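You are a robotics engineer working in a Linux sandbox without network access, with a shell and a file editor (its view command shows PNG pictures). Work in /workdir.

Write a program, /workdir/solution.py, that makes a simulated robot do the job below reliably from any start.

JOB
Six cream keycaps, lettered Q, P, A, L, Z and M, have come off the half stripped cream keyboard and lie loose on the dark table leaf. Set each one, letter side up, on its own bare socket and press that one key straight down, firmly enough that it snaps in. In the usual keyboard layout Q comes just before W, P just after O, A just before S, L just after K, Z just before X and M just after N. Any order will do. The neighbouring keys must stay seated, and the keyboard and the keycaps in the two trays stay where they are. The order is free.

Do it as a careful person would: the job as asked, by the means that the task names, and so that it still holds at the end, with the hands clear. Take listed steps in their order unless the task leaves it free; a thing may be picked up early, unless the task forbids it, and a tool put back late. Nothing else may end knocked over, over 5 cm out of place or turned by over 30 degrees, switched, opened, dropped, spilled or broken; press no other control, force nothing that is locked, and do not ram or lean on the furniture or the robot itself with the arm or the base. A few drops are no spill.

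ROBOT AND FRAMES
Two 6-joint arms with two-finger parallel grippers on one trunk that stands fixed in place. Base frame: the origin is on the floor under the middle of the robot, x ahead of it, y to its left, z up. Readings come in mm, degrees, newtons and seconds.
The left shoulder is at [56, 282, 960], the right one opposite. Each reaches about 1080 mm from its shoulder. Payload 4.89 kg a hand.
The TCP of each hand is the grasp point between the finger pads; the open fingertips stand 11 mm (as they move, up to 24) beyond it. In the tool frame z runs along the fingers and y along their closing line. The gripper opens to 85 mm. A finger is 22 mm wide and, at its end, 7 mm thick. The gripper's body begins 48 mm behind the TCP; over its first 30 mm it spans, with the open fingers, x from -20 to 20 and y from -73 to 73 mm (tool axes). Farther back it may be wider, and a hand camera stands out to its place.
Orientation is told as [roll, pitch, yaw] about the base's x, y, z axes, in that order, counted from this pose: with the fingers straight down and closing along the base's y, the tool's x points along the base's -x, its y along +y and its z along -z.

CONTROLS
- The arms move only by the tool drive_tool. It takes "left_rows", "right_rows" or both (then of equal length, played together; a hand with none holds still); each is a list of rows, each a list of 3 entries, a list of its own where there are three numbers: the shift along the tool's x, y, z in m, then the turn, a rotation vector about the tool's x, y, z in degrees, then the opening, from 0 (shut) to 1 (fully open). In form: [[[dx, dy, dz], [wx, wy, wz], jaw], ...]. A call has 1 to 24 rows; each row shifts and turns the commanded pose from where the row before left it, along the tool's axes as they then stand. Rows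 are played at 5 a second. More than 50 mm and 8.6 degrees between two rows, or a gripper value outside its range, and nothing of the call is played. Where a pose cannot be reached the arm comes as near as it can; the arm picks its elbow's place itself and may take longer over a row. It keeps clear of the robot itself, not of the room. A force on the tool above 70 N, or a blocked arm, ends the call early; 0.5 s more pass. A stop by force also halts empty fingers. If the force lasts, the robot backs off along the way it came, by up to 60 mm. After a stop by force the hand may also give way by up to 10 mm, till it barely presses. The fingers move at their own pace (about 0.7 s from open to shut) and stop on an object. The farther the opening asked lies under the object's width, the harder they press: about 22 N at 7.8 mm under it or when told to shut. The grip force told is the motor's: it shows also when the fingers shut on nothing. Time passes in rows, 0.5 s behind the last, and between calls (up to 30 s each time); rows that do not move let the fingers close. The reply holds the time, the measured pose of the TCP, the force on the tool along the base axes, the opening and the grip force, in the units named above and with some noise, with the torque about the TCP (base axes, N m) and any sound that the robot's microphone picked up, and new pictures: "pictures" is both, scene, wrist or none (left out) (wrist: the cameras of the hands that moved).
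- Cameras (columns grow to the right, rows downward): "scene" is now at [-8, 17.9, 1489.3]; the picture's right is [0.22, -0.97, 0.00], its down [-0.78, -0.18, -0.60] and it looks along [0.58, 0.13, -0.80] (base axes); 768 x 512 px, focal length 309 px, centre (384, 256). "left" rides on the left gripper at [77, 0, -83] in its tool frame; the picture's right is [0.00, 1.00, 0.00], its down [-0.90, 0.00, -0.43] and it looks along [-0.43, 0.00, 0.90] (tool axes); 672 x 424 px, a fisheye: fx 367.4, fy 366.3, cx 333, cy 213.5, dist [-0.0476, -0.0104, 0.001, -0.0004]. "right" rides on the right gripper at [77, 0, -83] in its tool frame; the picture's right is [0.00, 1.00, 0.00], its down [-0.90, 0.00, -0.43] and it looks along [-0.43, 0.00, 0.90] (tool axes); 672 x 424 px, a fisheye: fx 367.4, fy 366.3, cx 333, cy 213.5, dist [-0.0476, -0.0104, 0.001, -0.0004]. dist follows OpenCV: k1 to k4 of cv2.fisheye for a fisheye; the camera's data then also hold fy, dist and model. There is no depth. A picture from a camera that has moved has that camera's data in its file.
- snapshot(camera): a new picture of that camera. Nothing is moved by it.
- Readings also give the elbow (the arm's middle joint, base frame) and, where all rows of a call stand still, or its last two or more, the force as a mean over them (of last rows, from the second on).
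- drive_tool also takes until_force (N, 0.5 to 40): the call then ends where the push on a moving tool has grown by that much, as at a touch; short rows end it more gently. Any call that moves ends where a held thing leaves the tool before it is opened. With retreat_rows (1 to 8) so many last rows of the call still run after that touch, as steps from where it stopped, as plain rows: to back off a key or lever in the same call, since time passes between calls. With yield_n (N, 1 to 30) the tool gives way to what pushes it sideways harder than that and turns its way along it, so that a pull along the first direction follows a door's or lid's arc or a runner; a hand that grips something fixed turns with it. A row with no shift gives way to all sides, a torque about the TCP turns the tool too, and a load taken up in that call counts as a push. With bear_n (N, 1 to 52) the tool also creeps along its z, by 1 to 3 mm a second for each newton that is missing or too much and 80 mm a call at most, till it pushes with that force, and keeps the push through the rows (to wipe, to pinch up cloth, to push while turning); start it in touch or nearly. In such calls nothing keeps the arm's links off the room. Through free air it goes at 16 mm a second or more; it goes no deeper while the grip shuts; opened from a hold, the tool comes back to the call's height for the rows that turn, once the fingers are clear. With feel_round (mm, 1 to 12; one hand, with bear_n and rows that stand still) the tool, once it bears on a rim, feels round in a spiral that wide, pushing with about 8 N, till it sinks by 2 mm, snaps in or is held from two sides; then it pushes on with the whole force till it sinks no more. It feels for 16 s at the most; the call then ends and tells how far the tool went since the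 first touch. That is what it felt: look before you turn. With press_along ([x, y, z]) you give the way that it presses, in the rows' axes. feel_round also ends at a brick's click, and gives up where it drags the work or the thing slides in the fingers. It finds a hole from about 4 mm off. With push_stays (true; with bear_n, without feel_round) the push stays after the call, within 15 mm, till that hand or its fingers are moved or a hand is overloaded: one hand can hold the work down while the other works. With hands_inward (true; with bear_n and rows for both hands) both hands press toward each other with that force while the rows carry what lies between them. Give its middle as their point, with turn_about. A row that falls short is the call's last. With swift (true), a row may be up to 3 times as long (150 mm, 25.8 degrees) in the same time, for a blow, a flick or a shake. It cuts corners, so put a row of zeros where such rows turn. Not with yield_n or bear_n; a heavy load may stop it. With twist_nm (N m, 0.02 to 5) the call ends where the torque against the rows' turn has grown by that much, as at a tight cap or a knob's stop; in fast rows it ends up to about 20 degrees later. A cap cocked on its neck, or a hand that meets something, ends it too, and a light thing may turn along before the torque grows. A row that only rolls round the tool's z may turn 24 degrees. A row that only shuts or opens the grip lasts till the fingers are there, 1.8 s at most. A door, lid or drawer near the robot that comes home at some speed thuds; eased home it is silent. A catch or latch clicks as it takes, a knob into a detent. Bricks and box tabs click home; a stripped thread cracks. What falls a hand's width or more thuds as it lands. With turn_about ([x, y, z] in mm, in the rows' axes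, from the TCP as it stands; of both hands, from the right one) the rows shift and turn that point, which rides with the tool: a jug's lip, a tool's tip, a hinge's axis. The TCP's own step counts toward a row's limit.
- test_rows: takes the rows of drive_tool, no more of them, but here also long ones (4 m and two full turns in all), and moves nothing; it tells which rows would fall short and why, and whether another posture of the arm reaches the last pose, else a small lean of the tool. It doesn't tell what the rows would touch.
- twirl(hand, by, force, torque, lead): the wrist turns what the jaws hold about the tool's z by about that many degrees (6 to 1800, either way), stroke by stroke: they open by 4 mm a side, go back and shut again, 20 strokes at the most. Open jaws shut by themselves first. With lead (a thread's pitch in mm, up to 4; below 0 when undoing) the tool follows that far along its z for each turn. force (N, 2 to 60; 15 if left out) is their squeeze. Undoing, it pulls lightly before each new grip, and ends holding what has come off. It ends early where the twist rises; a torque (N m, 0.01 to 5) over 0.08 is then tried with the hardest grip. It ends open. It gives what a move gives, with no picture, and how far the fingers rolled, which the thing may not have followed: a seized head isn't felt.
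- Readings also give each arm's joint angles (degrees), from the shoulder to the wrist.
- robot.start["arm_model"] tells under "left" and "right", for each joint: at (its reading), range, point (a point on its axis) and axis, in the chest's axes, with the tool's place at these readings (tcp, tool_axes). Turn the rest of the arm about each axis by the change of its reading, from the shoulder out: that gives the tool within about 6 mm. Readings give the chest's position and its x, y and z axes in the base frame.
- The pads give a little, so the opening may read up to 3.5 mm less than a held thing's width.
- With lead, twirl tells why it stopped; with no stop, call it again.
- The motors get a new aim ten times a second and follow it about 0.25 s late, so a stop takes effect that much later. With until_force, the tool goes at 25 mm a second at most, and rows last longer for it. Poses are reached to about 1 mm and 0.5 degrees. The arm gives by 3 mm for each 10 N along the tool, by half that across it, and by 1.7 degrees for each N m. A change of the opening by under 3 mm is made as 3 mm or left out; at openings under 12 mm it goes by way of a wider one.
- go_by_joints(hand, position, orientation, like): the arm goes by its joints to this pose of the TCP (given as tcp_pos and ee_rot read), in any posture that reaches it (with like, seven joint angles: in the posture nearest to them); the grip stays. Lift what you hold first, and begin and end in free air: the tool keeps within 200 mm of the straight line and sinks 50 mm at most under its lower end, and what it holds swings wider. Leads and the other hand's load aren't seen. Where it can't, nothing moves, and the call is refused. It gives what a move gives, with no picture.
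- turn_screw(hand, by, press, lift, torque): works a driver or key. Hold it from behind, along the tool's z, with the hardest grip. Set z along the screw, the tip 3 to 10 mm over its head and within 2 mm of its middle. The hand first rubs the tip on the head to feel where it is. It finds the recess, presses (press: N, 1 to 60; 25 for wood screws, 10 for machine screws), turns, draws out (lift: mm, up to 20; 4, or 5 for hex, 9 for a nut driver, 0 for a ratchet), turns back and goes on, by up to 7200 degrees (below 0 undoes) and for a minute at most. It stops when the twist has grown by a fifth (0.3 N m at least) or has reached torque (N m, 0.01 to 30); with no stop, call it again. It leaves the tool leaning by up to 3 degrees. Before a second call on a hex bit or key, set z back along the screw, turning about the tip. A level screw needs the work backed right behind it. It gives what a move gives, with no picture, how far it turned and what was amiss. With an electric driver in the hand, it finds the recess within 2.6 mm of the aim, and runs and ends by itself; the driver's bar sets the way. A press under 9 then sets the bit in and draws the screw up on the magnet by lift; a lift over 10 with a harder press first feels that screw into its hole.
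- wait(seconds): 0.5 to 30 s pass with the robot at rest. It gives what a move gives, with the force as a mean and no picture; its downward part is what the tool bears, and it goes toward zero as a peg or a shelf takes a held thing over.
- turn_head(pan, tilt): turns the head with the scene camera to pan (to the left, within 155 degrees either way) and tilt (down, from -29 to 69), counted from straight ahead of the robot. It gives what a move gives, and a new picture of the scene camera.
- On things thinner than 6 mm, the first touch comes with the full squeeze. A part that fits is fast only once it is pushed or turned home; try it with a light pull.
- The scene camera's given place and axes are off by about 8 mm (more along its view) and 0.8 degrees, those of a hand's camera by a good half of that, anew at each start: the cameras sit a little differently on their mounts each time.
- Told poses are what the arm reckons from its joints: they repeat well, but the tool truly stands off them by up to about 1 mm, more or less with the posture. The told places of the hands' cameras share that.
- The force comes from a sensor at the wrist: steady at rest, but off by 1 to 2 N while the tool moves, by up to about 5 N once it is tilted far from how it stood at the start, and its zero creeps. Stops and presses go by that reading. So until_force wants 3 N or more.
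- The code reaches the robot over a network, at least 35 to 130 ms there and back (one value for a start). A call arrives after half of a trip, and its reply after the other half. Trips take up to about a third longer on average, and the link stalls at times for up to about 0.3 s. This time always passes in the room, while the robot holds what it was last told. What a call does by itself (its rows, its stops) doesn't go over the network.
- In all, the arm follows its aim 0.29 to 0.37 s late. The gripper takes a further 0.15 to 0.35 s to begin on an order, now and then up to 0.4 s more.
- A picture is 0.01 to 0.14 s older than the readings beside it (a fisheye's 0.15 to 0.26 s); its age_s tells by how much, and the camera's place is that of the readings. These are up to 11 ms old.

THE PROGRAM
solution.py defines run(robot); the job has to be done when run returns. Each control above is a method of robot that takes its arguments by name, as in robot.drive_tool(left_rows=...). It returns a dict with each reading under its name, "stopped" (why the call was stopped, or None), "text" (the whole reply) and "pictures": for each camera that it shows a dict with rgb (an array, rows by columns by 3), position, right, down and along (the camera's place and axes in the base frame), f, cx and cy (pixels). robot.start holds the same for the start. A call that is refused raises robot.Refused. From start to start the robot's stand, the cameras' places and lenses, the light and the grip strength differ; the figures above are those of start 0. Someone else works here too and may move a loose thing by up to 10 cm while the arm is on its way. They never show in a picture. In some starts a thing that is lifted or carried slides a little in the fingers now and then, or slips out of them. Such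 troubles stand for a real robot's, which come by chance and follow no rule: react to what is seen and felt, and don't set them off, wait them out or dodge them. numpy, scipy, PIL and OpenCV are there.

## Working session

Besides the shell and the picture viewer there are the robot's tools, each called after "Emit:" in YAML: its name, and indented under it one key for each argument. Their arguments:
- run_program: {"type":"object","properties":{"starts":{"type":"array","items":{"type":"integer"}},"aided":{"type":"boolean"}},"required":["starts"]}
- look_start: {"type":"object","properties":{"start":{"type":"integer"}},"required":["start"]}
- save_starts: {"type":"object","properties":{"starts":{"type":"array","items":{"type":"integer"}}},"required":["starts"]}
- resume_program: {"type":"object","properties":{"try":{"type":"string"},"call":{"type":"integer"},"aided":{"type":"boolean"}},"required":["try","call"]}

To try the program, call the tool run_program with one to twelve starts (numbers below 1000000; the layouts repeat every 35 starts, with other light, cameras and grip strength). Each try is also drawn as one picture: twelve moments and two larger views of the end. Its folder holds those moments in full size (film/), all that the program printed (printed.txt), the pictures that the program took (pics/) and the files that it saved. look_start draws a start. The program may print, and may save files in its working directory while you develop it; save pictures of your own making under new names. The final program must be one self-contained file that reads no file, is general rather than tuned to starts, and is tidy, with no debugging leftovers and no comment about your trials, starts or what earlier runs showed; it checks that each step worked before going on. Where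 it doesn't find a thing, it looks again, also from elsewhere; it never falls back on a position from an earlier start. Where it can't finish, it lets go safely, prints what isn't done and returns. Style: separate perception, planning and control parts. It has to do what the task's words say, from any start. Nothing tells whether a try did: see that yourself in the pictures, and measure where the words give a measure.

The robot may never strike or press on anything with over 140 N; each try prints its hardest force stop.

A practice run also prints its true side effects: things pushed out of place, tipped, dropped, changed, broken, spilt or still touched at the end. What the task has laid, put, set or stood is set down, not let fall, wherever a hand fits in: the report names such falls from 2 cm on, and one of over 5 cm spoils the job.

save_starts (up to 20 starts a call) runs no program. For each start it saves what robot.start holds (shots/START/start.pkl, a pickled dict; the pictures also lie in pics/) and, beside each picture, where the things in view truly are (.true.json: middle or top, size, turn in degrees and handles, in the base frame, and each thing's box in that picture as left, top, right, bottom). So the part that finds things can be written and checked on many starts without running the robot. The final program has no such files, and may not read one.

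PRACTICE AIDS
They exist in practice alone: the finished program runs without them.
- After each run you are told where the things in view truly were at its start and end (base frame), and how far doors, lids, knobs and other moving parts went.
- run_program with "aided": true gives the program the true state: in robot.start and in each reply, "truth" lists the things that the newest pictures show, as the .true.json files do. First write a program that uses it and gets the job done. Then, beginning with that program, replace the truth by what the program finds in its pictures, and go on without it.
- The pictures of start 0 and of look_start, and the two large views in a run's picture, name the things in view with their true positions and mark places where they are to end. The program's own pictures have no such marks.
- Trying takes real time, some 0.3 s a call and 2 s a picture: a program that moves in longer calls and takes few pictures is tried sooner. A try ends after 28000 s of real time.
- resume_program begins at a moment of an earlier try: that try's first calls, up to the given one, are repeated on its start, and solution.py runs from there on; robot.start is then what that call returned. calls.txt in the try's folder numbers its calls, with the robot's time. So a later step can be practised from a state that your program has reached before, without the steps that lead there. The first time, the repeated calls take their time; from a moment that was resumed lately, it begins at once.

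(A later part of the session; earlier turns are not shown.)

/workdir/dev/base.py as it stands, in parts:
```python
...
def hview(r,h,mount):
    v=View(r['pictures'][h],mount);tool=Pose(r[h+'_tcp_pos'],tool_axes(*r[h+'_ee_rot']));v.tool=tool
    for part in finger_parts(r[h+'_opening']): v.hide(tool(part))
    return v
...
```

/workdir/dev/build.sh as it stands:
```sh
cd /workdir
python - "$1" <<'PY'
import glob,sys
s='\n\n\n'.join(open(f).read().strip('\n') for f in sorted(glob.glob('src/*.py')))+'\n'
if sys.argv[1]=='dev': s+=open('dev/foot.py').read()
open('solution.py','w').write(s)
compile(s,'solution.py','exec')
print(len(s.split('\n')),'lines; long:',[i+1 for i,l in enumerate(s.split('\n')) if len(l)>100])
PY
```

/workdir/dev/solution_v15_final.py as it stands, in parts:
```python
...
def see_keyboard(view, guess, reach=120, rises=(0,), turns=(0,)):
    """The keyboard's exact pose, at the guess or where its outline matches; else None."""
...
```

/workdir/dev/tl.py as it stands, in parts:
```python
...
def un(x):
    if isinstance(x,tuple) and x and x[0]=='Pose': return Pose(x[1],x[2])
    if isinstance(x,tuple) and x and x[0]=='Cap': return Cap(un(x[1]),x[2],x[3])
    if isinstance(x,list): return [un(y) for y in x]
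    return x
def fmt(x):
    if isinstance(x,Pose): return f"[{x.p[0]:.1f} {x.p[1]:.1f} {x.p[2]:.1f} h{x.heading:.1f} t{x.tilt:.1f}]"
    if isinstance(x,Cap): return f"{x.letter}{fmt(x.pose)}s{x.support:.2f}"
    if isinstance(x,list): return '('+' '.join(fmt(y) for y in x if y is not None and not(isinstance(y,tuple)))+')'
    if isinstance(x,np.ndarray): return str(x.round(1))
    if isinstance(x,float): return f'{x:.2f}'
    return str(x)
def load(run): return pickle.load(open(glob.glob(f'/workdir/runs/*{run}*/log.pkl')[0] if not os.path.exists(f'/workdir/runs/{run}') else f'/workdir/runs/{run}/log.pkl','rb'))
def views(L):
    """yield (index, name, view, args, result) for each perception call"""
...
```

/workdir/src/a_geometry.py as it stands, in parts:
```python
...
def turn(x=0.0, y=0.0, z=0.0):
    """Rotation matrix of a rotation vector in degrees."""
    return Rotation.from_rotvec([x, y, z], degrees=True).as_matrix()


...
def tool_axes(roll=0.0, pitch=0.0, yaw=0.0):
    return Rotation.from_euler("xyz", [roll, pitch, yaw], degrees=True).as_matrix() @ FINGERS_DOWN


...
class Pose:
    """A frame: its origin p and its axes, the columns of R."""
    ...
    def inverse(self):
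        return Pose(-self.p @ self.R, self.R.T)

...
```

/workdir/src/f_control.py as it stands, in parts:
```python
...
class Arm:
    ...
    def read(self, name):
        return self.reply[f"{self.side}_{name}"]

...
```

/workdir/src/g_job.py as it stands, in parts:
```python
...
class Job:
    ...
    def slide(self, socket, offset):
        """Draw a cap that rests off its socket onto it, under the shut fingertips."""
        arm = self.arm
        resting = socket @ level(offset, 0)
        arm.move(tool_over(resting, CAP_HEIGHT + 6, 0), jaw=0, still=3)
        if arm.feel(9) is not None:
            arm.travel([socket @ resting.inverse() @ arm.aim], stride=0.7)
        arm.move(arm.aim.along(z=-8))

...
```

```bash
cd /workdir && python dev/tl.py 024_start16 680 800 2>&1 | cut -c1-200 | head -130
```

```text
680    c208 r [804.3, -75.4, 834.5] [0.1, -5.1, 0.2] F [-0.4 -0.6  1.6] o 0.0   
681    c209 r [804.3, -75.4, 834.4] [0.1, -5.1, 0.2] F [-0.7 -0.7  4.1] o 0.0   
682    c210 r [804.3, -75.3, 834.3] [0.1, -5.2, 0.2] F [-1.1 -0.9  5.8] o 0.0   
683    c211 r [804.4, -75.3, 834.3] [0.1, -5.2, 0.2] F [-1.  -0.8  6. ] o 0.0   
684    c212 r [804.5, -75.1, 834.2] [0.1, -5.2, 0.2] F [-1.5 -0.9  7.7] o 0.0   
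685    c213 r [804.7, -75.5, 834.1] [0.2, -5.3, 0.2] F [-1.9  0.3  9.4] o 0.0   
686    c214 r [804.8, -75.1, 833.4] [0.1, -5.2, 0.2] F [-2.3 -1.5  9.9] o 0.0  snap 
687    c215 r [802.9, -75.0, 848.3] [0.1, -5.0, 0.2] F [-0.6 -0.8  0.2] o 0.0   
689 > see_on_socket (M 0)
690    c216 r [804.8, -75.1, 847.0] [0.1, -5.0, -0.3] F [-0.7 -0.8  0.1] o 20.9   P
691 > update_keyboard ()
692   = see_keyboard [827.5 -48.4 801.9 h-89.9 t5.1]
694   = see_known_cap M[808.7 -75.2 800.2 h-87.8 t4.9]s0.91
695   = see_on_socket ([808.6 -75.1 800.2 h-89.9 t5.1] [808.7 -75.2 800.2 h-87.8 t4.9])
699 > fit_next ()
700    c217 r [598.6, -399.5, 1030.6] [-0.1, -0.2, -0.1] F [-0.5 -0.3 -0.1] o 20.9   
701 > inspect ([727.9  39.1 779.9])
702    c218 l [738.1, 38.3, 859.0] [-0.2, 0.0, 0.1] F [ 0.7 -0.5 -0.1] o 45.2   P
703   = see_loose_cap None[731.4 35.7 780.2 h5.2 t0.0]s0.53
704    c219 l [732.4, 48.1, 859.5] [-0.3, 0.1, 69.9] F [ 0.3 -0.2 -0.2] o 45.2   P
705   = see_loose_cap None[731.0 37.5 780.0 h4.3 t0.0]s0.81
706    c220 l [731.2, 29.8, 858.0] [-0.1, -0.2, -69.9] F [0.4 0.  0.1] o 45.6   P
707   = see_loose_cap None[729.7 33.0 780.1 h4.9 t0.0]s0.70
708   = see_fallen_cap None[728.6 36.4 790.1 h4.4 t173.0]s0.97
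709   = inspect None[728.6 36.4 790.1 h4.4 t173.0]s0.97
710 > pick (None[728.6 36.4 790.1 h4.4 t173.0]s0.97)
711    test every row is in reach
712    c221 l [713.3, 35.4, 819.6] [-0.2, -25.0, 4.5] F [ 0.8 -1.9 -0.2] o 28.4   P
713    c222 l [718.6, 35.5, 808.2] [-0.2, -25.0, 4.5] F [ 0.7 -2.2  0.2] o 28.4   
714    c223 l [718.5, 35.4, 808.3] [-0.2, -25.0, 4.5] F [ 0.5 -2.1  0.2] o 17.6   
715    c224 l [718.5, 35.4, 808.3] [-0.2, -25.0, 4.5] F [ 0.5 -2.1  0.2] o 21.6   
716    c225 l [718.5, 35.4, 808.3] [-0.2, -25.0, 4.5] F [ 0.5 -2.1  0.2] o 17.6   
717   = pick ([718.8 35.7 809.2 h-176.0 t155.0] 18.06 False)
718 > set_aside ([727.9  39.1 779.9])
719 > carry ([714.3 43.3 803.5 h180.0 t155.0])
720    c226 l [713.9, 42.9, 814.4] [-0.2, -25.0, 0.2] F [ 0.5 -2.4 -0.3] o 17.6   P
721   = carry ('View', ('Pose', array([603.46,  43.17, 861.16]), array([[-0.  ,  0.63,  0.78],
       [ 1.  ,  0.01, -0.  ],
       [-0.01,  0.78, -0.63]])))
722 > carry ([723.9 33.0 803.5 h-90.0 t155.0])
723    c227 l [723.1, 33.0, 814.5] [-0.1, -24.7, 90.3] F [-0.9 -0.1  0.6] o 17.6   P
724   = carry ('View', ('Pose', array([723.25, -76.91, 861.69]), array([[-1.  , -0.01, -0.  ],
       [-0.01,  0.63,  0.77],
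       [-0.01,  0.77, -0.63]])))
725 > carry ([723.9 62.2 796.9 h-90.0 t133.0])
726    c228 l [723.7, 62.1, 810.1] [-0.1, 47.0, 90.1] F [ 2.1 -2.8 -1.4] o 17.6   P
727   = carry ('View', ('Pose', array([723.21,  72.6 , 929.01]), array([[-1.  , -0.01,  0.  ],
       [-0.01,  0.93, -0.36],
       [-0.  , -0.36, -0.93]])))
728    c229 l [723.4, 62.2, 804.8] [0.0, 47.0, 90.1] F [ 2.4 -3.3 -1.1] o 17.6 stopped in row 11 (left hand): the force on the tool changed by as much as was asked; the commanded pose now lies on the 
729 > let_go (30.00)
730    c230 l [723.4, 62.2, 804.8] [-0.1, 47.0, 90.1] F [ 2.2 -3.  -1.7] o 30.4   
732    c231 l [723.6, 62.0, 850.3] [-0.1, 47.0, 90.1] F [ 1.9 -2.8 -2. ] o 30.4   
735 > fit_next ()
736 > inspect ([724.3  43.  780.1])
737    c232 l [734.3, 43.2, 858.1] [0.0, -0.2, 0.2] F [ 0.3  0.4 -0.2] o 45.6   P
738   = see_loose_cap None
739    c233 l [727.8, 52.6, 858.1] [-0.2, 0.1, 70.1] F [ 0.3  0.  -0.4] o 45.6   P
740   = see_loose_cap None
741    c234 l [728.2, 33.9, 858.4] [-0.2, -0.2, -69.9] F [ 0.3  0.  -0.6] o 45.6   P
742   = see_loose_cap None[726.4 43.0 780.1 h12.0 t0.0]s0.51
743   = see_fallen_cap None[723.9 48.8 788.2 h-1.3 t103.7]s0.78
744   = inspect None[723.9 48.8 788.2 h-1.3 t103.7]s0.78
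745 > pick (None[723.9 48.8 788.2 h-1.3 t103.7]s0.78)
746    test every row is in reach
747    c235 l [724.3, 28.5, 819.8] [0.2, -25.0, 88.7] F [-0.6 -0.2  0.9] o 28.4   P
748    c236 l [724.6, 33.5, 809.0] [0.2, -25.0, 88.7] F [-0.9 -0.6  0.9] o 28.4   
749    c237 l [724.3, 33.5, 809.1] [-0.3, -25.0, 88.9] F [-1.  -0.3  1. ] o 18.1   
750    c238 l [724.3, 33.5, 809.1] [-0.3, -25.0, 88.9] F [-1.  -0.2  0.9] o 22.0   
751    c239 l [724.3, 33.5, 809.1] [-0.3, -25.0, 88.9] F [-1.  -0.2  0.9] o 17.6   
752   = pick ([723.6 33.7 809.2 h-91.3 t155.0] 18.02 False)
753 > set_aside ([724.3  43.  780.1])
754 > carry ([714.0 42.9 802.2 h180.0 t155.0])
755    c240 l [714.1, 43.1, 814.6] [-0.4, -25.0, 0.2] F [ 0.8 -2.9 -0.3] o 17.6   P
756   = carry ('View', ('Pose', array([603.97,  43.48, 861.26]), array([[-0.  ,  0.63,  0.78],
       [ 1.  ,  0.01, -0.  ],
       [-0.01,  0.78, -0.63]])))
757 > carry ([724.3 32.7 802.2 h-90.0 t155.0])
758    c241 l [723.9, 32.8, 814.7] [-0.3, -24.6, 90.4] F [-1.1 -0.2  0.9] o 17.6   P
759   = carry ('View', ('Pose', array([724.04, -77.41, 862.19]), array([[-1.  , -0.01,  0.  ],
       [-0.01,  0.63,  0.77],
       [-0.01,  0.77, -0.63]])))
760 > carry ([724.3 60.8 796.7 h-90.0 t133.0])
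761    c242 l [724.0, 60.8, 810.4] [-0.1, 47.1, 90.0] F [ 2.  -3.5 -1.8] o 17.6   P
762   = carry ('View', ('Pose', array([723.61,  71.51, 929.3 ]), array([[-1.  , -0.01,  0.  ],
       [-0.01,  0.93, -0.36],
       [-0.  , -0.36, -0.93]])))
763    c243 l [724.0, 60.6, 804.8] [-0.1, 47.1, 90.1] F [ 2.9 -3.2 -1. ] o 17.6 stopped in row 11 (left hand): the force on the tool changed by as much as was asked; the commanded pose now lies on the
764 > let_go (30.00)
765    c244 l [724.0, 60.5, 804.8] [-0.1, 47.1, 90.1] F [ 2.6 -3.  -1.6] o 30.4   
767    c245 l [724.2, 60.7, 850.1] [-0.1, 47.1, 90.1] F [ 1.9 -3.1 -2.2] o 30.4   
770 > fit_next ()
771 > inspect ([724.3  43.  780.1])
772    c246 l [734.4, 43.6, 858.7] [0.1, 0.0, -0.2] F [ 0.2  0.3 -0.2] o 45.6   P
773   = see_loose_cap Z[723.2 45.1 780.2 h-88.5 t0.0]s0.77
774   = inspect Z[723.2 45.1 780.2 h-88.5 t0.0]s0.77
775 > bring (Z[723.2 45.1 780.2 h-88.5 t0.0]s0.77)
776    test every row is in reach
777 > pick (Z[723.2 45.1 780.2 h-88.5 t0.0]s0.77)
778    test every row is in reach
779    c247 l [723.7, 45.4, 822.0] [0.1, 0.0, 1.5] F [ 0.5 -0.3 -0.4] o 24.4   P
780   = see_known_cap Z[723.1 45.4 780.1 h-88.3 t0.0]s0.81
781    c248 l [723.0, 45.6, 809.6] [0.1, 0.0, 1.5] F [ 0.1 -0.3  0.3] o 24.4   
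782    c249 l [723.0, 45.6, 809.7] [0.1, 0.0, 1.5] F [-0.  -0.3  0.5] o 14.0   
783   = pick ([723.2 45.1 810.3 h-178.5 t180.0] 15.00 True)
784 > set_on_socket ()
785 > carry ([803.2 25.6 834.8 h180.0 t174.9])
786    c250 l [802.7, 25.6, 836.7] [0.1, -5.0, -0.1] F [-0.7 -0.3 -0. ] o 14.0   P
787   = carry ('View', ('Pose', array([715.1 ,  25.85, 918.42]), array([[-0.  ,  0.86,  0.52],
       [ 1.  ,  0.  ,  0.  ],
       [-0.  ,  0.52, -0.86]])))
788 > update_keyboard ()
789   = see_keyboard [837.9 -50.7 802.1 h-92.4 t5.1]
790 ! update_keyboard the keyboard is not seen where it was
791 ! set_on_socket the keyboard is not seen where it was
792 ! bring the keyboard is not seen where it was
793 ! fit_next the keyboard is not seen where it was
794 > recover ()
795 > free_hand ()
796    c251 l [803.6, 25.6, 842.1] [0.1, -5.1, -0.1] F [ 0.3 -0.3 -0.1] o 14.0   
797 > set_aside ([803.2  25.6 841.7])
798 > carry ([724.3 28.0 804.7 h180.0 t180.0])
799    c252 l [723.6, 28.0, 814.8] [0.0, -0.1, -0.1] F [ 0.2 -0.5  0.1] o 14.0   P
800   = carry ('View', ('Pose', array([643.53,  28.26, 903.73]), array([[-0.  ,  0.9 ,  0.44],
       [ 1.  ,  0.  ,  0.  ],
       [-0.  ,  0.44, -0.9 ]])))
```

```bash
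cd /workdir && cat dev/base.py | head -40; cat src/c_keyboard.py | sed -n 1,160p; ls runs/024_start16 | head
```

```text
import pickle,time,sys,glob,os
for f in sorted(glob.glob('/workdir/src/*.py')): exec(open(f).read())
np.set_printoptions(suppress=True,precision=2,linewidth=170)
CAL=pickle.load(open('/workdir/dev/cal.pkl','rb'))
def hview(r,h,mount):
    v=View(r['pictures'][h],mount);tool=Pose(r[h+'_tcp_pos'],tool_axes(*r[h+'_ee_rot']));v.tool=tool
    for part in finger_parts(r[h+'_opening']): v.hide(tool(part))
    return v
def show(v,pose=None,half=40,z=4,at=None):
    c=v.project(pose([0,0,5]) if at is None else at).astype(int);g=np.pad(v.gray,half,mode='edge');hd=np.pad(v.hidden,half)
    crop=cv2.resize(g[c[1]:c[1]+2*half,c[0]:c[0]+2*half],None,fx=z,fy=z,interpolation=cv2.INTER_CUBIC)
    crop=cv2.cvtColor(np.clip(crop,0,255).astype(np.uint8),cv2.COLOR_GRAY2BGR)
    m=cv2.resize(hd[c[1]:c[1]+2*half,c[0]:c[0]+2*half],None,fx=z,fy=z,interpolation=0)>0;crop[m,0]=np.minimum(crop[m,0].astype(int)+60,255)
    if pose is not None:
        for q in v.project(pose(CAP_CORNERS)): cv2.circle(crop,tuple(((q-c+half+.5)*z-.5).round().astype(int)),2,(0,0,255),-1)
    return crop[::-1,::-1].copy()
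def sheet(ims,cols,out='/workdir/dev/m.png'):
    ims=list(ims)
    while len(ims)%cols: ims.append(np.zeros_like(ims[0]))
    cv2.imwrite(out,np.vstack([np.hstack(ims[i:i+cols]) for i in range(0,len(ims),cols)]))
def closeups():
    for s in (1,2,3,5,9,10):
        l=pickle.load(open(f'/workdir/runs/008_start{s}/log.pkl','rb'))
        pics=[(h,r) for t,h,r in l if r.get('pictures')]
        ky=(50,-50,0)[s%3]
        for i0,h,caps in ((1,'left',[('Q',730,230),('A',790,300),('L',850,230)]),(15,'right',[('Z',730,-230),('P',790,-330),('M',850,-230)])):
            mp,mR,kp,kR=CAL[s,h]
            for j,(L,x,y) in enumerate(caps):
                for k in (0,1):
                    r=pics[i0+8+2*j+k][1]
                    yield s,h,L,k,hview(r,h,Pose(mp,mR)),Pose((x,y+ky,kp[2]-21.6),turn(z=-90)),Pose(kp,kR),r
# ---------------------------------------------------------------------------------------------
# Perception: the keyboard and the hand cameras' mounts
# ---------------------------------------------------------------------------------------------

def detail(image, width):
    """The image less its blur: free of shading and glare."""
    return image - cv2.GaussianBlur(image, (0, 0), width)


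def best_match(image, template):
    """Score and sub-pixel shift of the template's best place, from the image's middle."""
    scores = np.nan_to_num(cv2.matchTemplate(image, template, cv2.TM_CCOEFF_NORMED))
    row, column = np.unravel_index(scores.argmax(), scores.shape)
    place = np.array([refined_peak(scores[row], column), refined_peak(scores[:, column], row)])
    return float(scores[row, column]), place - (np.array(scores.shape[::-1]) - 1) / 2


def refined_peak(values, index):
    if not 0 < index < len(values) - 1:
        return float(index)
    before, peak, after = values[index - 1:index + 2]
    return index + np.clip(0.5 * (before - after) / min(before + after - 2 * peak, -1e-9), -1, 1)


def steps(half, step):
    count = int(round(half / step))
    return np.arange(-count, count + 1) * step


def rim_shape(x, y, softness):
    """1 on the eight-sided rim of a socket at the origin, 0 off it."""
    radius = np.maximum(np.maximum(abs(x), abs(y)), (abs(x) + abs(y)) / 1.53)
    inner, outer = SOCKET_RADII
    return (np.clip((outer - radius) / softness + 0.5, 0, 1)
            * np.clip((radius - inner) / softness + 0.5, 0, 1)).astype(np.float32)


def even_contrast(image, step):
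    """The image's detail, brought to about the same strength everywhere."""
    fine = detail(image, 10 / step)
    strength = cv2.GaussianBlur(np.abs(fine), (0, 0), 14 / step)
    return fine / (strength + 0.5 * strength.mean() + 1e-6)


@lru_cache(maxsize=None)
def case_sketch():
    """The stripped keyboard on the dark table at 1 mm a pixel, and its lowest corner."""
    low, high = np.array(CASE[0]) - 12, np.array(CASE[1]) + (12, 0)
    points = grid(np.arange(low[0], high[0] + 1), np.arange(low[1], high[1] + 1))[..., :2]
    sketch = np.full(points.shape[:2], 0.15, np.float32)
    for (corner, opposite), shade in ((CASE, 0.8), (WELL, 0.35)):
        sketch[np.all((points >= corner) & (points <= opposite), axis=-1)] = shade
    for x, y, _ in BARE_SOCKETS:
        sketch += 0.6 * rim_shape(points[..., 0] - x, points[..., 1] - y, 1.0)
    return sketch, low


def keyboard_template(view, pose, step):
    """The keyboard with its seated keys as this view would show it, and the template's middle."""
    sketch, low = case_sketch()
    sketch = sketch.copy()
    for corners, shade in ((CAP_CORNERS, 0.55), (CAP_TOP, 1.0)):
        for letter in KEYS.keys() - set(LOOSE):
            place = KEYS[letter]
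            outline = place[:2] + corners[:, :2] + corners[:, 2:] * view.lean(pose, place) - low
            cv2.fillConvexPoly(sketch, cv2.convexHull(outline.round().astype(np.int32)), shade)
    small = cv2.GaussianBlur(sketch, (0, 0), 0.6 * step)[::step, ::step]
    middle = low + (np.array(small.shape[::-1]) - 1) * step / 2
    return even_contrast(small, step), np.append(middle, 0.0)


def match_keyboard(view, guess, reach, rises, turns, step):
    """(score, pose) within `reach` of a guess for each listed rise and turn; the best first."""
    matches = []
    sight = guess.p - view.camera.p
    for angle in turns:
        turned = Pose(guess.p, turn(z=angle) @ guess.R)
        template, middle = keyboard_template(view, turned, step)
        xs, ys = ((np.arange(count) - (count - 1) / 2) * step
                  for count in np.array(template.shape[::-1]) + 2 * int(reach / step))
        for rise in rises:
            frame = turned.plus(sight * rise / sight[2])
            points = frame(grid(xs, ys) + middle)
            image = even_contrast(cv2.GaussianBlur(view.at_points(points), (0, 0), 0.5), step)
            score, shift = best_match(image * view.shows(points), template)
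            matches.append((score, frame.along(*shift * step)))
    return sorted(matches, key=lambda match: -match[0])


def search_keyboard(view):
    """The keyboard's rough pose anywhere ahead of the robot at table height, or None."""
    ahead = Pose((750, 0, 800), turn(z=-90) @ turn(x=KEYBOARD_SLOPE))
    for turns in (steps(24, 4), steps(180, 4)):
        matches = [match_keyboard(view, pose, 20, steps(30, 10), steps(2, 2), 2)[0]
                   for _, pose in match_keyboard(view, ahead, 450, steps(150, 30), turns, 4)[:8]]
        score, pose = max(matches, key=lambda match: match[0])
        if score > 0.45:
            return pose
    return None


RIM_STEP = 0.25
RIM_TEMPLATE = detail(cv2.GaussianBlur(
    rim_shape(*np.meshgrid(steps(8, RIM_STEP), steps(8, RIM_STEP)), RIM_STEP), (0, 0), 1.2), 5)


def fit_sockets(view, guess):
    """How many bare sockets' rims fit a pose near the guess, and that exact pose."""
    pose = guess
    for reach in (4.0, 2.0, 1.25):
        around = grid(steps(8 + reach, RIM_STEP), steps(8 + reach, RIM_STEP))
        places, pixels = [], []
        for place in BARE_SOCKETS[view.shows(pose(BARE_SOCKETS), 14)]:
            image = detail(view.at_points(pose(place + around)), 5)
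            score, shift = best_match(image, RIM_TEMPLATE)
            if score > 0.55:
                places.append(place)
                pixels.append(view.project(pose(place + np.append(shift * RIM_STEP, 0))))
        if len(places) < 4:
            return 0, guess

        def errors(change):
            moved = pose.changed(change)
            return np.append(view.project(moved(places)) - pixels,
                             0.2 * turn_vector(guess.R.T @ moved.R))

        pose = pose.changed(least_squares(errors, np.zeros(6), loss="soft_l1", f_scale=0.4).x)
    misses = np.linalg.norm(view.project(pose(places)) - pixels, axis=1)
    return int(np.sum(misses < 0.8)), pose


def see_keyboard(view, guess, reach=120, rises=(0,), turns=(0,)):
    """The keyboard's exact pose, at the guess or where its outline matches; else None."""
    guesses = [guess]
    matched = match_keyboard(view, guess, reach, rises, turns, 2)[0][1]
    if norm(matched.p - guess.p) > 2 or len(turns) > 1:
        guesses.append(matched)
    count, pose = max((fit_sockets(view, each) for each in guesses), key=lambda fit: fit[0])
    expected = np.sum(view.shows(pose(BARE_SOCKETS), 14))
    return pose if count >= max(7, 0.4 * expected) else None


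def solve_mount(sightings):
    """From (told camera pose, keyboard seen in the camera's frame): mount, keyboard, misfit."""
    marks = np.array([[x, y, 0.0] for x in (-80, 80) for y in (-50, 50)])
    start = sightings[0][0] @ sightings[0][1]

    def errors(change):
        mount, keyboard = Pose().changed(change[:6]), start.changed(change[6:])
        return np.ravel([(told @ mount @ seen)(marks) - keyboard(marks)
                         for told, seen in sightings])

    fit = least_squares(errors, np.zeros(12))
    return Pose().changed(fit.x[:6]), start.changed(fit.x[6:]), float(np.abs(fit.fun).max())


calls.txt
film
film.png
log.pkl
pics
printed.txt
solution.py
```

```bash
cd /workdir && cat > dev/t18.py <<'E'
exec(open('/workdir/dev/tl.py').read())
L=load('024_start16')
m=None
for i,n,v,a,r in views(L):
    if i==703: m=v.told.inverse()@v.camera
    if i==692: kb=r
for i,(k,n,a,r) in enumerate(L):
    if 700<=i<=790 and k=='call' and r.get('pictures'):
        v=hview(r,'left',m)
        s=see_keyboard(v,kb,40,(0,),(-3,0,3))
        print(i,fmt(s) if s else None)
E
python dev/t18.py
```

```text
702 [828.9 -50.2 801.8 h-90.0 t5.2]
704 [828.6 -50.4 801.7 h-90.0 t5.2]
706 [828.9 -49.9 801.6 h-90.0 t5.1]
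712 None
720 None
723 None
726 [828.7 -49.8 801.8 h-90.0 t5.0]
737 [828.8 -50.3 802.1 h-90.0 t5.2]
739 None
741 [829.1 -50.0 801.8 h-89.9 t5.0]
747 None
755 None
758 None
761 [828.6 -49.9 801.7 h-90.0 t5.0]
772 [828.9 -50.4 802.1 h-90.0 t5.2]
779 None
786 [837.9 -50.7 802.1 h-92.4 t5.1]
```

```bash
cd /workdir && cat > dev/t19.py <<'E'
exec(open('/workdir/dev/tl.py').read())
L=load('024_start16')
r=L[782][3];p=Pose(r['left_tcp_pos'],tool_axes(*r['left_ee_rot']))
print(r['left_finger_force'],r['time'])
for row in L[786][2]['left_rows']:
    p=p@Pose(np.array(row[0])*1000,turn(*row[1]));print(fmt(p),row[2]*85, 'cap foot',p((0,0,30.2)).round(1))
print(L[786][3]['text'])
for i in range(786,840):
    k,n,a,r=L[i]
    if k=='fn' and n in('see_keyboard',): print(i,fmt(un(r)))
E
python dev/t19.py; cat runs/024_start16/printed.txt
```

```text
3.9 572.2
[723.0 45.6 814.7 h-178.5 t179.9] 13.00000000000001 cap foot [723.   45.6 784.5]
[728.7 35.7 815.0 h-179.4 t177.5] 13.00000000000001 cap foot [730.1  35.7 784.8]
[731.6 30.7 823.9 h-179.8 t176.2] 13.00000000000001 cap foot [733.6  30.7 793.7]
[734.5 25.7 832.8 h179.8 t174.9] 13.00000000000001 cap foot [737.2  25.7 802.7]
[748.2 25.7 832.8 h179.8 t174.9] 13.00000000000001 cap foot [750.9  25.7 802.7]
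[761.9 25.6 833.7 h179.8 t174.9] 13.00000000000001 cap foot [764.6  25.6 803.6]
[775.6 25.6 834.9 h179.8 t174.9] 13.00000000000001 cap foot [778.3  25.6 804.8]
[789.3 25.5 836.1 h179.8 t174.9] 13.00000000000001 cap foot [792.   25.5 806. ]
[803.0 25.5 836.1 h179.8 t174.9] 13.00000000000001 cap foot [805.7  25.5 806. ]
[803.0 25.5 836.1 h179.8 t174.9] 13.00000000000001 cap foot [805.7  25.5 806. ]
[803.0 25.5 836.1 h179.8 t174.9] 13.00000000000001 cap foot [805.7  25.5 806. ]
[803.0 25.5 836.1 h179.8 t174.9] 13.00000000000001 cap foot [805.7  25.5 806. ]
time: 575.4
left_tcp_pos: [802.7, 25.6, 836.7]
left_ee_rot: [0.1, -5.0, -0.1]
left_contact_force: [-0.8, -0.1, -0.2]
left_mean force: [-0.68, -0.34, -0.01]
left_moment: [0.02, 0.05, 0.01]
left_opening: 14.0
left_finger_force: 4.2
left_joint angles: [19.3, 54.3, 0.0, 56.4, 115.4, 91.7, 19.2]
left_elbow: [383.0, 299.1, 1208.0]
right_tcp_pos: [599.2, -399.4, 1030.4]
right_ee_rot: [-0.2, -0.1, -0.1]
right_contact_force: [-1.0, -0.2, 0.6]
right_mean force: [-0.89, -0.33, 0.67]
right_moment: [0.06, -0.12, -0.01]
right_opening: 20.9
right_finger_force: 0.2
right_joint angles: [-12.1, 6.2, 0.0, 100.1, 106.4, 90.2, -12.0]
right_elbow: [107.0, -423.0, 1381.9]
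left joints allow a turn about the tool's z of: [190.0, -150.0]
chest position: [0.0, -0.1, 959.8]
chest axes: [[1.0, 0.0, 0.0], [0.0, 1.0, 0.0], [0.0, 0.0, 1.0]]
head pan, tilt: [0.0, 41.9]
789 [837.9 -50.7 802.1 h-92.4 t5.1]
813 [838.2 -51.1 801.2 h-92.4 t5.2]
829 [838.6 -51.4 801.3 h-92.4 t5.3]
831 [838.1 -50.7 802.0 h-92.4 t5.1]
833 [837.8 -50.5 801.3 h-92.5 t5.1]
835 [838.1 -50.2 801.6 h-92.4 t5.1]
837 [838.0 -50.9 801.6 h-92.4 t5.0]
839 [838.4 -50.4 801.4 h-92.5 t5.0]
Trouble: no cap lies where one was seen.
Trouble: no cap lies where one was seen.
Trouble: L has slipped from the fingers.
Trouble: Z has slipped from the fingers.
Trouble: P does not come square on its socket.
Trouble: P does not come square on its socket.
Trouble: the keyboard is not seen where it was.
Trouble: the keyboard has been moved.
All caps are seated.
```

```bash
cd /workdir && sed -i 's/if arm.feel(9) is not None:/if arm.feel(12) is not None:/' src/g_job.py && grep -n "feel(" src/g_job.py && bash dev/build.sh dev
```

```text
101:        felt = arm.feel(9)
287:        if arm.feel(11) is not None:
324:        if arm.feel(12) is not None:
1525 lines; long: [1519]
```

Emit:
run_program:
  starts: [25,26,27,28,29,30,31,32,33,34,17,18]

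```text
start 25: the program ran to its end; ended at 296 s after 161 calls; force stops 0; side effects: none; picture: runs/025_start25/film.png
truly, at the start (base frame, mm): half stripped keyboard middle [843.0, 0.0, 790.0], turned -90.0 degrees; keycap middle [730.0, -230.0, 785.0], turned -90.0 degrees; keycap middle [790.0, -330.0, 785.0], turned -90.0 degrees; keycap middle [730.0, 230.0, 785.0], turned -90.0 degrees; keycap middle [850.0, -230.0, 785.0], turned -90.0 degrees; keycap middle [790.0, 300.0, 785.0], turned -90.0 degrees; keycap middle [809.0, 68.0, 805.0], turned -90.0 degrees; keycap middle [850.0, 230.0, 785.0], turned -90.0 degrees; keycap middle [827.0, 77.0, 807.0], turned -90.0 degrees; keycap middle [809.0, 49.0, 805.0], turned -90.0 degrees; keycap middle [827.0, 58.0, 807.0], turned -90.0 degrees; keycap middle [809.0, 30.0, 805.0], turned -90.0 degrees; keycap middle [846.0, 82.0, 808.0], turned -90.0 degrees; keycap middle [827.0, 39.0, 807.0], turned -90.0 degrees; keycap middle [846.0, 63.0, 808.0], turned -90.0 degrees; keycap middle [809.0, 11.0, 805.0], turned -90.0 degrees
truly, at the end (base frame, mm): half stripped keyboard middle [843.0, 0.0, 790.0], turned -90.0 degrees; keycap middle [809.0, 87.0, 805.0], turned -90.0 degrees; keycap middle [828.0, 96.0, 807.0], turned -90.0 degrees; keycap middle [847.0, 101.0, 808.0], turned -90.0 degrees
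All caps are seated.

start 26: the program ran to its end; ended at 302 s after 160 calls; force stops 0; side effects: none; picture: runs/025_start26/film.png
truly, at the start (base frame, mm): half stripped keyboard middle [843.0, 0.0, 790.0], turned -90.0 degrees; keycap middle [790.0, -330.0, 785.0], turned -90.0 degrees; keycap middle [730.0, -230.0, 785.0], turned -90.0 degrees; keycap middle [850.0, -230.0, 785.0], turned -90.0 degrees; keycap middle [730.0, 230.0, 785.0], turned -90.0 degrees; keycap middle [790.0, 300.0, 785.0], turned -90.0 degrees; keycap middle [846.0, -51.0, 808.0], turned -90.0 degrees; keycap middle [827.0, -37.0, 807.0], turned -90.0 degrees; short chipboard strip middle [1052.0, -377.0, 808.0], turned 180.0 degrees; keycap middle [846.0, -32.0, 808.0], turned -90.0 degrees; keycap middle [827.0, -18.0, 807.0], turned -90.0 degrees
truly, at the end (base frame, mm): half stripped keyboard middle [843.0, 0.0, 790.0], turned -90.0 degrees; keycap middle [809.0, 87.0, 805.0], turned -90.0 degrees; keycap middle [828.0, 96.0, 807.0], turned -90.0 degrees; keycap middle [847.0, 101.0, 808.0], turned -90.0 degrees
All caps are seated.

start 27: the program ran to its end; ended at 298 s after 166 calls; force stops 0; side effects: none; picture: runs/025_start27/film.png
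truly, at the start (base frame, mm): half stripped keyboard middle [843.0, 0.0, 790.0], turned -90.0 degrees; keycap middle [730.0, 230.0, 785.0], turned -90.0 degrees; keycap middle [790.0, 300.0, 785.0], turned -90.0 degrees; keycap middle [850.0, 230.0, 785.0], turned -90.0 degrees; keycap middle [809.0, 68.0, 805.0], turned -90.0 degrees; keycap middle [809.0, 49.0, 805.0], turned -90.0 degrees; keycap middle [809.0, 30.0, 805.0], turned -90.0 degrees; keycap middle [846.0, 63.0, 808.0], turned -90.0 degrees; keycap middle [827.0, 39.0, 807.0], turned -90.0 degrees; keycap middle [809.0, 11.0, 805.0], turned -90.0 degrees; keycap middle [827.0, 20.0, 807.0], turned -90.0 degrees; keycap middle [730.0, -230.0, 785.0], turned -90.0 degrees; keycap middle [809.0, -8.0, 805.0], turned -90.0 degrees; keycap middle [827.0, 1.0, 807.0], turned -90.0 degrees; keycap middle [827.0, -18.0, 807.0], turned -90.0 degrees; keycap middle [846.0, -13.0, 808.0], turned -90.0 degrees
truly, at the end (base frame, mm): half stripped keyboard middle [843.0, 0.0, 790.0], turned -90.0 degrees; keycap middle [809.0, 87.0, 805.0], turned -90.0 degrees; keycap middle [828.0, 96.0, 807.0], turned -90.0 degrees; keycap middle [847.0, 101.0, 808.0], turned -90.0 degrees
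All caps are seated.

start 28: the program ran to its end; ended at 288 s after 155 calls; force stops 0; side effects: none; picture: runs/025_start28/film.png
truly, at the start (base frame, mm): half stripped keyboard middle [843.0, 0.0, 790.0], turned -90.0 degrees; keycap middle [730.0, 230.0, 785.0], turned -90.0 degrees; keycap middle [730.0, -230.0, 785.0], turned -90.0 degrees; keycap middle [790.0, 300.0, 785.0], turned -90.0 degrees; keycap middle [790.0, -330.0, 785.0], turned -90.0 degrees; keycap middle [850.0, -230.0, 785.0], turned -90.0 degrees; keycap middle [850.0, 230.0, 785.0], turned -90.0 degrees; keycap middle [809.0, 68.0, 805.0], turned -90.0 degrees; keycap middle [827.0, -37.0, 807.0], turned -90.0 degrees; keycap middle [846.0, -51.0, 808.0], turned -90.0 degrees; keycap middle [827.0, 77.0, 807.0], turned -90.0 degrees; keycap middle [809.0, 49.0, 805.0], turned -90.0 degrees; keycap middle [809.0, -8.0, 805.0], turned -90.0 degrees; keycap middle [827.0, -18.0, 807.0], turned -90.0 degrees; keycap middle [846.0, -32.0, 808.0], turned -90.0 degrees; keycap middle [846.0, 82.0, 808.0], turned -90.0 degrees
truly, at the end (base frame, mm): half stripped keyboard middle [843.0, 0.0, 790.0], turned -90.0 degrees; keycap middle [809.0, 87.0, 805.0], turned -89.0 degrees; keycap middle [828.0, 96.0, 807.0], turned -90.0 degrees; keycap middle [847.0, 101.0, 808.0], turned -91.0 degrees
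All caps are seated.

start 29: the program ran to its end; ended at 292 s after 162 calls; force stops 0; side effects: none; picture: runs/025_start29/film.png
truly, at the start (base frame, mm): half stripped keyboard middle [843.0, 0.0, 790.0], turned -90.0 degrees; keycap middle [730.0, -230.0, 785.0], turned -90.0 degrees; keycap middle [790.0, -330.0, 785.0], turned -90.0 degrees; keycap middle [850.0, -230.0, 785.0], turned -90.0 degrees; keycap middle [730.0, 230.0, 785.0], turned -90.0 degrees; keycap middle [790.0, 300.0, 785.0], turned -90.0 degrees; keycap middle [846.0, -51.0, 808.0], turned -90.0 degrees; keycap middle [827.0, -37.0, 807.0], turned -90.0 degrees; keycap middle [850.0, 230.0, 785.0], turned -90.0 degrees; keycap middle [809.0, 68.0, 805.0], turned -90.0 degrees; keycap middle [846.0, -32.0, 808.0], turned -90.0 degrees; keycap middle [827.0, 77.0, 807.0], turned -90.0 degrees; keycap middle [827.0, -18.0, 807.0], turned -90.0 degrees; keycap middle [809.0, -8.0, 805.0], turned -90.0 degrees; keycap middle [809.0, 49.0, 805.0], turned -90.0 degrees; keycap middle [846.0, 82.0, 808.0], turned -90.0 degrees
truly, at the end (base frame, mm): half stripped keyboard middle [843.0, 0.0, 790.0], turned -90.0 degrees; keycap middle [809.0, 87.0, 805.0], turned -89.0 degrees; keycap middle [828.0, 96.0, 807.0], turned -90.0 degrees; keycap middle [847.0, 101.0, 808.0], turned -90.0 degrees
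All caps are seated.

start 30: the program ran to its end; ended at 279 s after 156 calls; force stops 0; side effects: none; picture: runs/025_start30/film.png
truly, at the start (base frame, mm): half stripped keyboard middle [843.0, 0.0, 790.0], turned -90.0 degrees; keycap middle [790.0, -330.0, 785.0], turned -90.0 degrees; keycap middle [730.0, -230.0, 785.0], turned -90.0 degrees; keycap middle [850.0, -230.0, 785.0], turned -90.0 degrees; keycap middle [730.0, 230.0, 785.0], turned -90.0 degrees; keycap middle [790.0, 300.0, 785.0], turned -90.0 degrees; keycap middle [846.0, -51.0, 808.0], turned -90.0 degrees; keycap middle [827.0, -37.0, 807.0], turned -90.0 degrees; keycap middle [846.0, -32.0, 808.0], turned -90.0 degrees; keycap middle [827.0, -18.0, 807.0], turned -90.0 degrees; keycap middle [809.0, 68.0, 805.0], turned -90.0 degrees; keycap middle [809.0, -8.0, 805.0], turned -90.0 degrees; keycap middle [850.0, 230.0, 785.0], turned -90.0 degrees
truly, at the end (base frame, mm): half stripped keyboard middle [843.0, 0.0, 790.0], turned -90.0 degrees; keycap middle [809.0, 87.0, 805.0], turned -90.0 degrees; keycap middle [828.0, 96.0, 807.0], turned -91.0 degrees; keycap middle [847.0, 100.0, 808.0], turned -89.0 degrees
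All caps are seated.

start 31: the program ran to its end; ended at 287 s after 158 calls; force stops 0; side effects: none; picture: runs/025_start31/film.png
truly, at the start (base frame, mm): half stripped keyboard middle [843.0, 0.0, 790.0], turned -90.0 degrees; keycap middle [730.0, -230.0, 785.0], turned -90.0 degrees; keycap middle [730.0, 230.0, 785.0], turned -90.0 degrees; keycap middle [790.0, -330.0, 785.0], turned -90.0 degrees; keycap middle [790.0, 300.0, 785.0], turned -90.0 degrees; keycap middle [809.0, 68.0, 805.0], turned -90.0 degrees; keycap middle [850.0, -230.0, 785.0], turned -90.0 degrees; keycap middle [809.0, 49.0, 805.0], turned -90.0 degrees; keycap middle [827.0, 77.0, 807.0], turned -90.0 degrees; keycap middle [809.0, 30.0, 805.0], turned -90.0 degrees; keycap middle [827.0, 58.0, 807.0], turned -90.0 degrees; keycap middle [809.0, 11.0, 805.0], turned -90.0 degrees; keycap middle [846.0, 82.0, 808.0], turned -90.0 degrees; keycap middle [827.0, 39.0, 807.0], turned -90.0 degrees; keycap middle [850.0, 230.0, 785.0], turned -90.0 degrees; keycap middle [846.0, 63.0, 808.0], turned -90.0 degrees
truly, at the end (base frame, mm): half stripped keyboard middle [843.0, 0.0, 790.0], turned -90.0 degrees; keycap middle [809.0, 87.0, 805.0], turned -91.0 degrees; keycap middle [828.0, 96.0, 807.0], turned -90.0 degrees; keycap middle [847.0, 101.0, 808.0], turned -89.0 degrees
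All caps are seated.

start 32: the program ran to its end; ended at 305 s after 165 calls; force stops 0; side effects: none; picture: runs/025_start32/film.png
truly, at the start (base frame, mm): half stripped keyboard middle [843.0, 0.0, 790.0], turned -90.0 degrees; keycap middle [730.0, 230.0, 785.0], turned -90.0 degrees; keycap middle [730.0, -230.0, 785.0], turned -90.0 degrees; keycap middle [790.0, -330.0, 785.0], turned -90.0 degrees; keycap middle [790.0, 300.0, 785.0], turned -90.0 degrees; keycap middle [809.0, 68.0, 805.0], turned -90.0 degrees; keycap middle [809.0, 49.0, 805.0], turned -90.0 degrees; keycap middle [827.0, 77.0, 807.0], turned -90.0 degrees; keycap middle [809.0, 30.0, 805.0], turned -90.0 degrees; keycap middle [827.0, 58.0, 807.0], turned -90.0 degrees; keycap middle [846.0, 82.0, 808.0], turned -90.0 degrees; keycap middle [809.0, 11.0, 805.0], turned -90.0 degrees; keycap middle [827.0, 39.0, 807.0], turned -90.0 degrees; keycap middle [850.0, 230.0, 785.0], turned -90.0 degrees; keycap middle [850.0, -230.0, 785.0], turned -90.0 degrees; keycap middle [846.0, 63.0, 808.0], turned -90.0 degrees
truly, at the end (base frame, mm): half stripped keyboard middle [843.0, 0.0, 790.0], turned -90.0 degrees; keycap middle [809.0, 87.0, 805.0], turned -91.0 degrees; keycap middle [828.0, 96.0, 807.0], turned -90.0 degrees; keycap middle [847.0, 101.0, 808.0], turned -90.0 degrees
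All caps are seated.

start 33: the program ran to its end; ended at 292 s after 162 calls; force stops 0; side effects: none; picture: runs/025_start33/film.png
truly, at the start (base frame, mm): half stripped keyboard middle [843.0, 0.0, 790.0], turned -90.0 degrees; keycap middle [730.0, -230.0, 785.0], turned -90.0 degrees; keycap middle [730.0, 230.0, 785.0], turned -90.0 degrees; keycap middle [790.0, -330.0, 785.0], turned -90.0 degrees; keycap middle [790.0, 300.0, 785.0], turned -90.0 degrees; keycap middle [850.0, -230.0, 785.0], turned -90.0 degrees; keycap middle [850.0, 230.0, 785.0], turned -90.0 degrees; keycap middle [846.0, -51.0, 808.0], turned -90.0 degrees; keycap middle [827.0, -37.0, 807.0], turned -90.0 degrees; keycap middle [846.0, -32.0, 808.0], turned -90.0 degrees; keycap middle [827.0, -18.0, 807.0], turned -90.0 degrees; keycap middle [809.0, -8.0, 805.0], turned -90.0 degrees; keycap middle [809.0, 68.0, 805.0], turned -90.0 degrees; keycap middle [827.0, 77.0, 807.0], turned -90.0 degrees; keycap middle [846.0, -13.0, 808.0], turned -90.0 degrees; keycap middle [846.0, 82.0, 808.0], turned -90.0 degrees
truly, at the end (base frame, mm): half stripped keyboard middle [843.0, 0.0, 790.0], turned -90.0 degrees; keycap middle [809.0, 87.0, 805.0], turned -90.0 degrees; keycap middle [828.0, 96.0, 807.0], turned -90.0 degrees; keycap middle [847.0, 101.0, 808.0], turned -90.0 degrees
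All caps are seated.

start 34: the program ran to its end; ended at 295 s after 158 calls; force stops 0; side effects: none; picture: runs/025_start34/film.png
truly, at the start (base frame, mm): half stripped keyboard middle [843.0, 0.0, 790.0], turned -90.0 degrees; keycap middle [730.0, 230.0, 785.0], turned -90.0 degrees; keycap middle [790.0, 300.0, 785.0], turned -90.0 degrees; keycap middle [730.0, -230.0, 785.0], turned -90.0 degrees; keycap middle [850.0, 230.0, 785.0], turned -90.0 degrees; keycap middle [809.0, 68.0, 805.0], turned -90.0 degrees; keycap middle [809.0, 49.0, 805.0], turned -90.0 degrees; keycap middle [827.0, 58.0, 807.0], turned -90.0 degrees; keycap middle [790.0, -330.0, 785.0], turned -90.0 degrees; keycap middle [809.0, 30.0, 805.0], turned -90.0 degrees; keycap middle [827.0, 39.0, 807.0], turned -90.0 degrees; keycap middle [846.0, 44.0, 808.0], turned -90.0 degrees; keycap middle [809.0, 11.0, 805.0], turned -90.0 degrees; keycap middle [827.0, 20.0, 807.0], turned -90.0 degrees; keycap middle [850.0, -230.0, 785.0], turned -90.0 degrees; keycap middle [827.0, -37.0, 807.0], turned -90.0 degrees
truly, at the end (base frame, mm): half stripped keyboard middle [843.0, 0.0, 790.0], turned -90.0 degrees; keycap middle [809.0, 87.0, 805.0], turned -91.0 degrees; keycap middle [828.0, 96.0, 807.0], turned -90.0 degrees; keycap middle [847.0, 101.0, 808.0], turned -89.0 degrees
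All caps are seated.

start 17: the program ran to its end; ended at 303 s after 156 calls; force stops 0; side effects: none; picture: runs/025_start17/film.png
truly, at the start (base frame, mm): half stripped keyboard middle [843.0, 0.0, 790.0], turned -90.0 degrees; keycap middle [730.0, 230.0, 785.0], turned -90.0 degrees; keycap middle [790.0, 300.0, 785.0], turned -90.0 degrees; keycap middle [730.0, -230.0, 785.0], turned -90.0 degrees; keycap middle [850.0, 230.0, 785.0], turned -90.0 degrees; keycap middle [809.0, 68.0, 805.0], turned -90.0 degrees; keycap middle [827.0, 77.0, 807.0], turned -90.0 degrees; keycap middle [790.0, -330.0, 785.0], turned -90.0 degrees; keycap middle [809.0, 49.0, 805.0], turned -90.0 degrees; keycap middle [809.0, 30.0, 805.0], turned -90.0 degrees; keycap middle [850.0, -230.0, 785.0], turned -90.0 degrees; keycap middle [809.0, 11.0, 805.0], turned -90.0 degrees; keycap middle [827.0, -37.0, 807.0], turned -90.0 degrees; keycap middle [809.0, -8.0, 805.0], turned -90.0 degrees; keycap middle [846.0, -51.0, 808.0], turned -90.0 degrees; keycap middle [827.0, -18.0, 807.0], turned -90.0 degrees
truly, at the end (base frame, mm): half stripped keyboard middle [843.0, 0.0, 790.0], turned -90.0 degrees; keycap middle [809.0, 87.0, 805.0], turned -90.0 degrees; keycap middle [828.0, 96.0, 807.0], turned -90.0 degrees; keycap middle [847.0, 101.0, 808.0], turned -90.0 degrees
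All caps are seated.

start 18: the program ran to its end; ended at 331 s after 171 calls; force stops 0; side effects: none; picture: runs/025_start18/film.png
truly, at the start (base frame, mm): half stripped keyboard middle [843.0, 50.0, 790.0], turned -90.0 degrees; keycap middle [730.0, -180.0, 785.0], turned -90.0 degrees; keycap middle [790.0, -280.0, 785.0], turned -90.0 degrees; keycap middle [850.0, -180.0, 785.0], turned -90.0 degrees; keycap middle [730.0, 280.0, 785.0], turned -90.0 degrees; keycap middle [827.0, 13.0, 807.0], turned -90.0 degrees; keycap middle [846.0, -1.0, 808.0], turned -90.0 degrees; keycap middle [790.0, 350.0, 785.0], turned -90.0 degrees; keycap middle [809.0, 42.0, 805.0], turned -90.0 degrees; keycap middle [827.0, 32.0, 807.0], turned -90.0 degrees; keycap middle [846.0, 18.0, 808.0], turned -90.0 degrees; keycap middle [809.0, 61.0, 805.0], turned -90.0 degrees; keycap middle [827.0, 51.0, 807.0], turned -90.0 degrees; keycap middle [846.0, 37.0, 808.0], turned -90.0 degrees; keycap middle [809.0, 80.0, 805.0], turned -90.0 degrees; keycap middle [846.0, 56.0, 808.0], turned -90.0 degrees
truly, at the end (base frame, mm): half stripped keyboard middle [843.0, 50.0, 790.0], turned -90.0 degrees; keycap middle [809.0, 137.0, 805.0], turned -90.0 degrees; keycap middle [828.0, 146.0, 807.0], turned -90.0 degrees; keycap middle [847.0, 151.0, 808.0], turned -90.0 degrees; keycap middle [809.0, 118.0, 805.0], turned -90.0 degrees; keycap middle [828.0, 127.0, 807.0], turned -90.0 degrees; keycap middle [847.0, 132.0, 808.0], turned -90.0 degrees; keycap middle [809.0, 99.0, 805.0], turned -90.0 degrees; keycap middle [828.0, 108.0, 807.0], turned -90.0 degrees; keycap middle [847.0, 113.0, 808.0], turned -90.0 degrees; keycap middle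 [809.0, 80.0, 805.0], turned -90.0 degrees; keycap middle [828.0, 89.0, 807.0], turned -90.0 degrees
All caps are seated.
```

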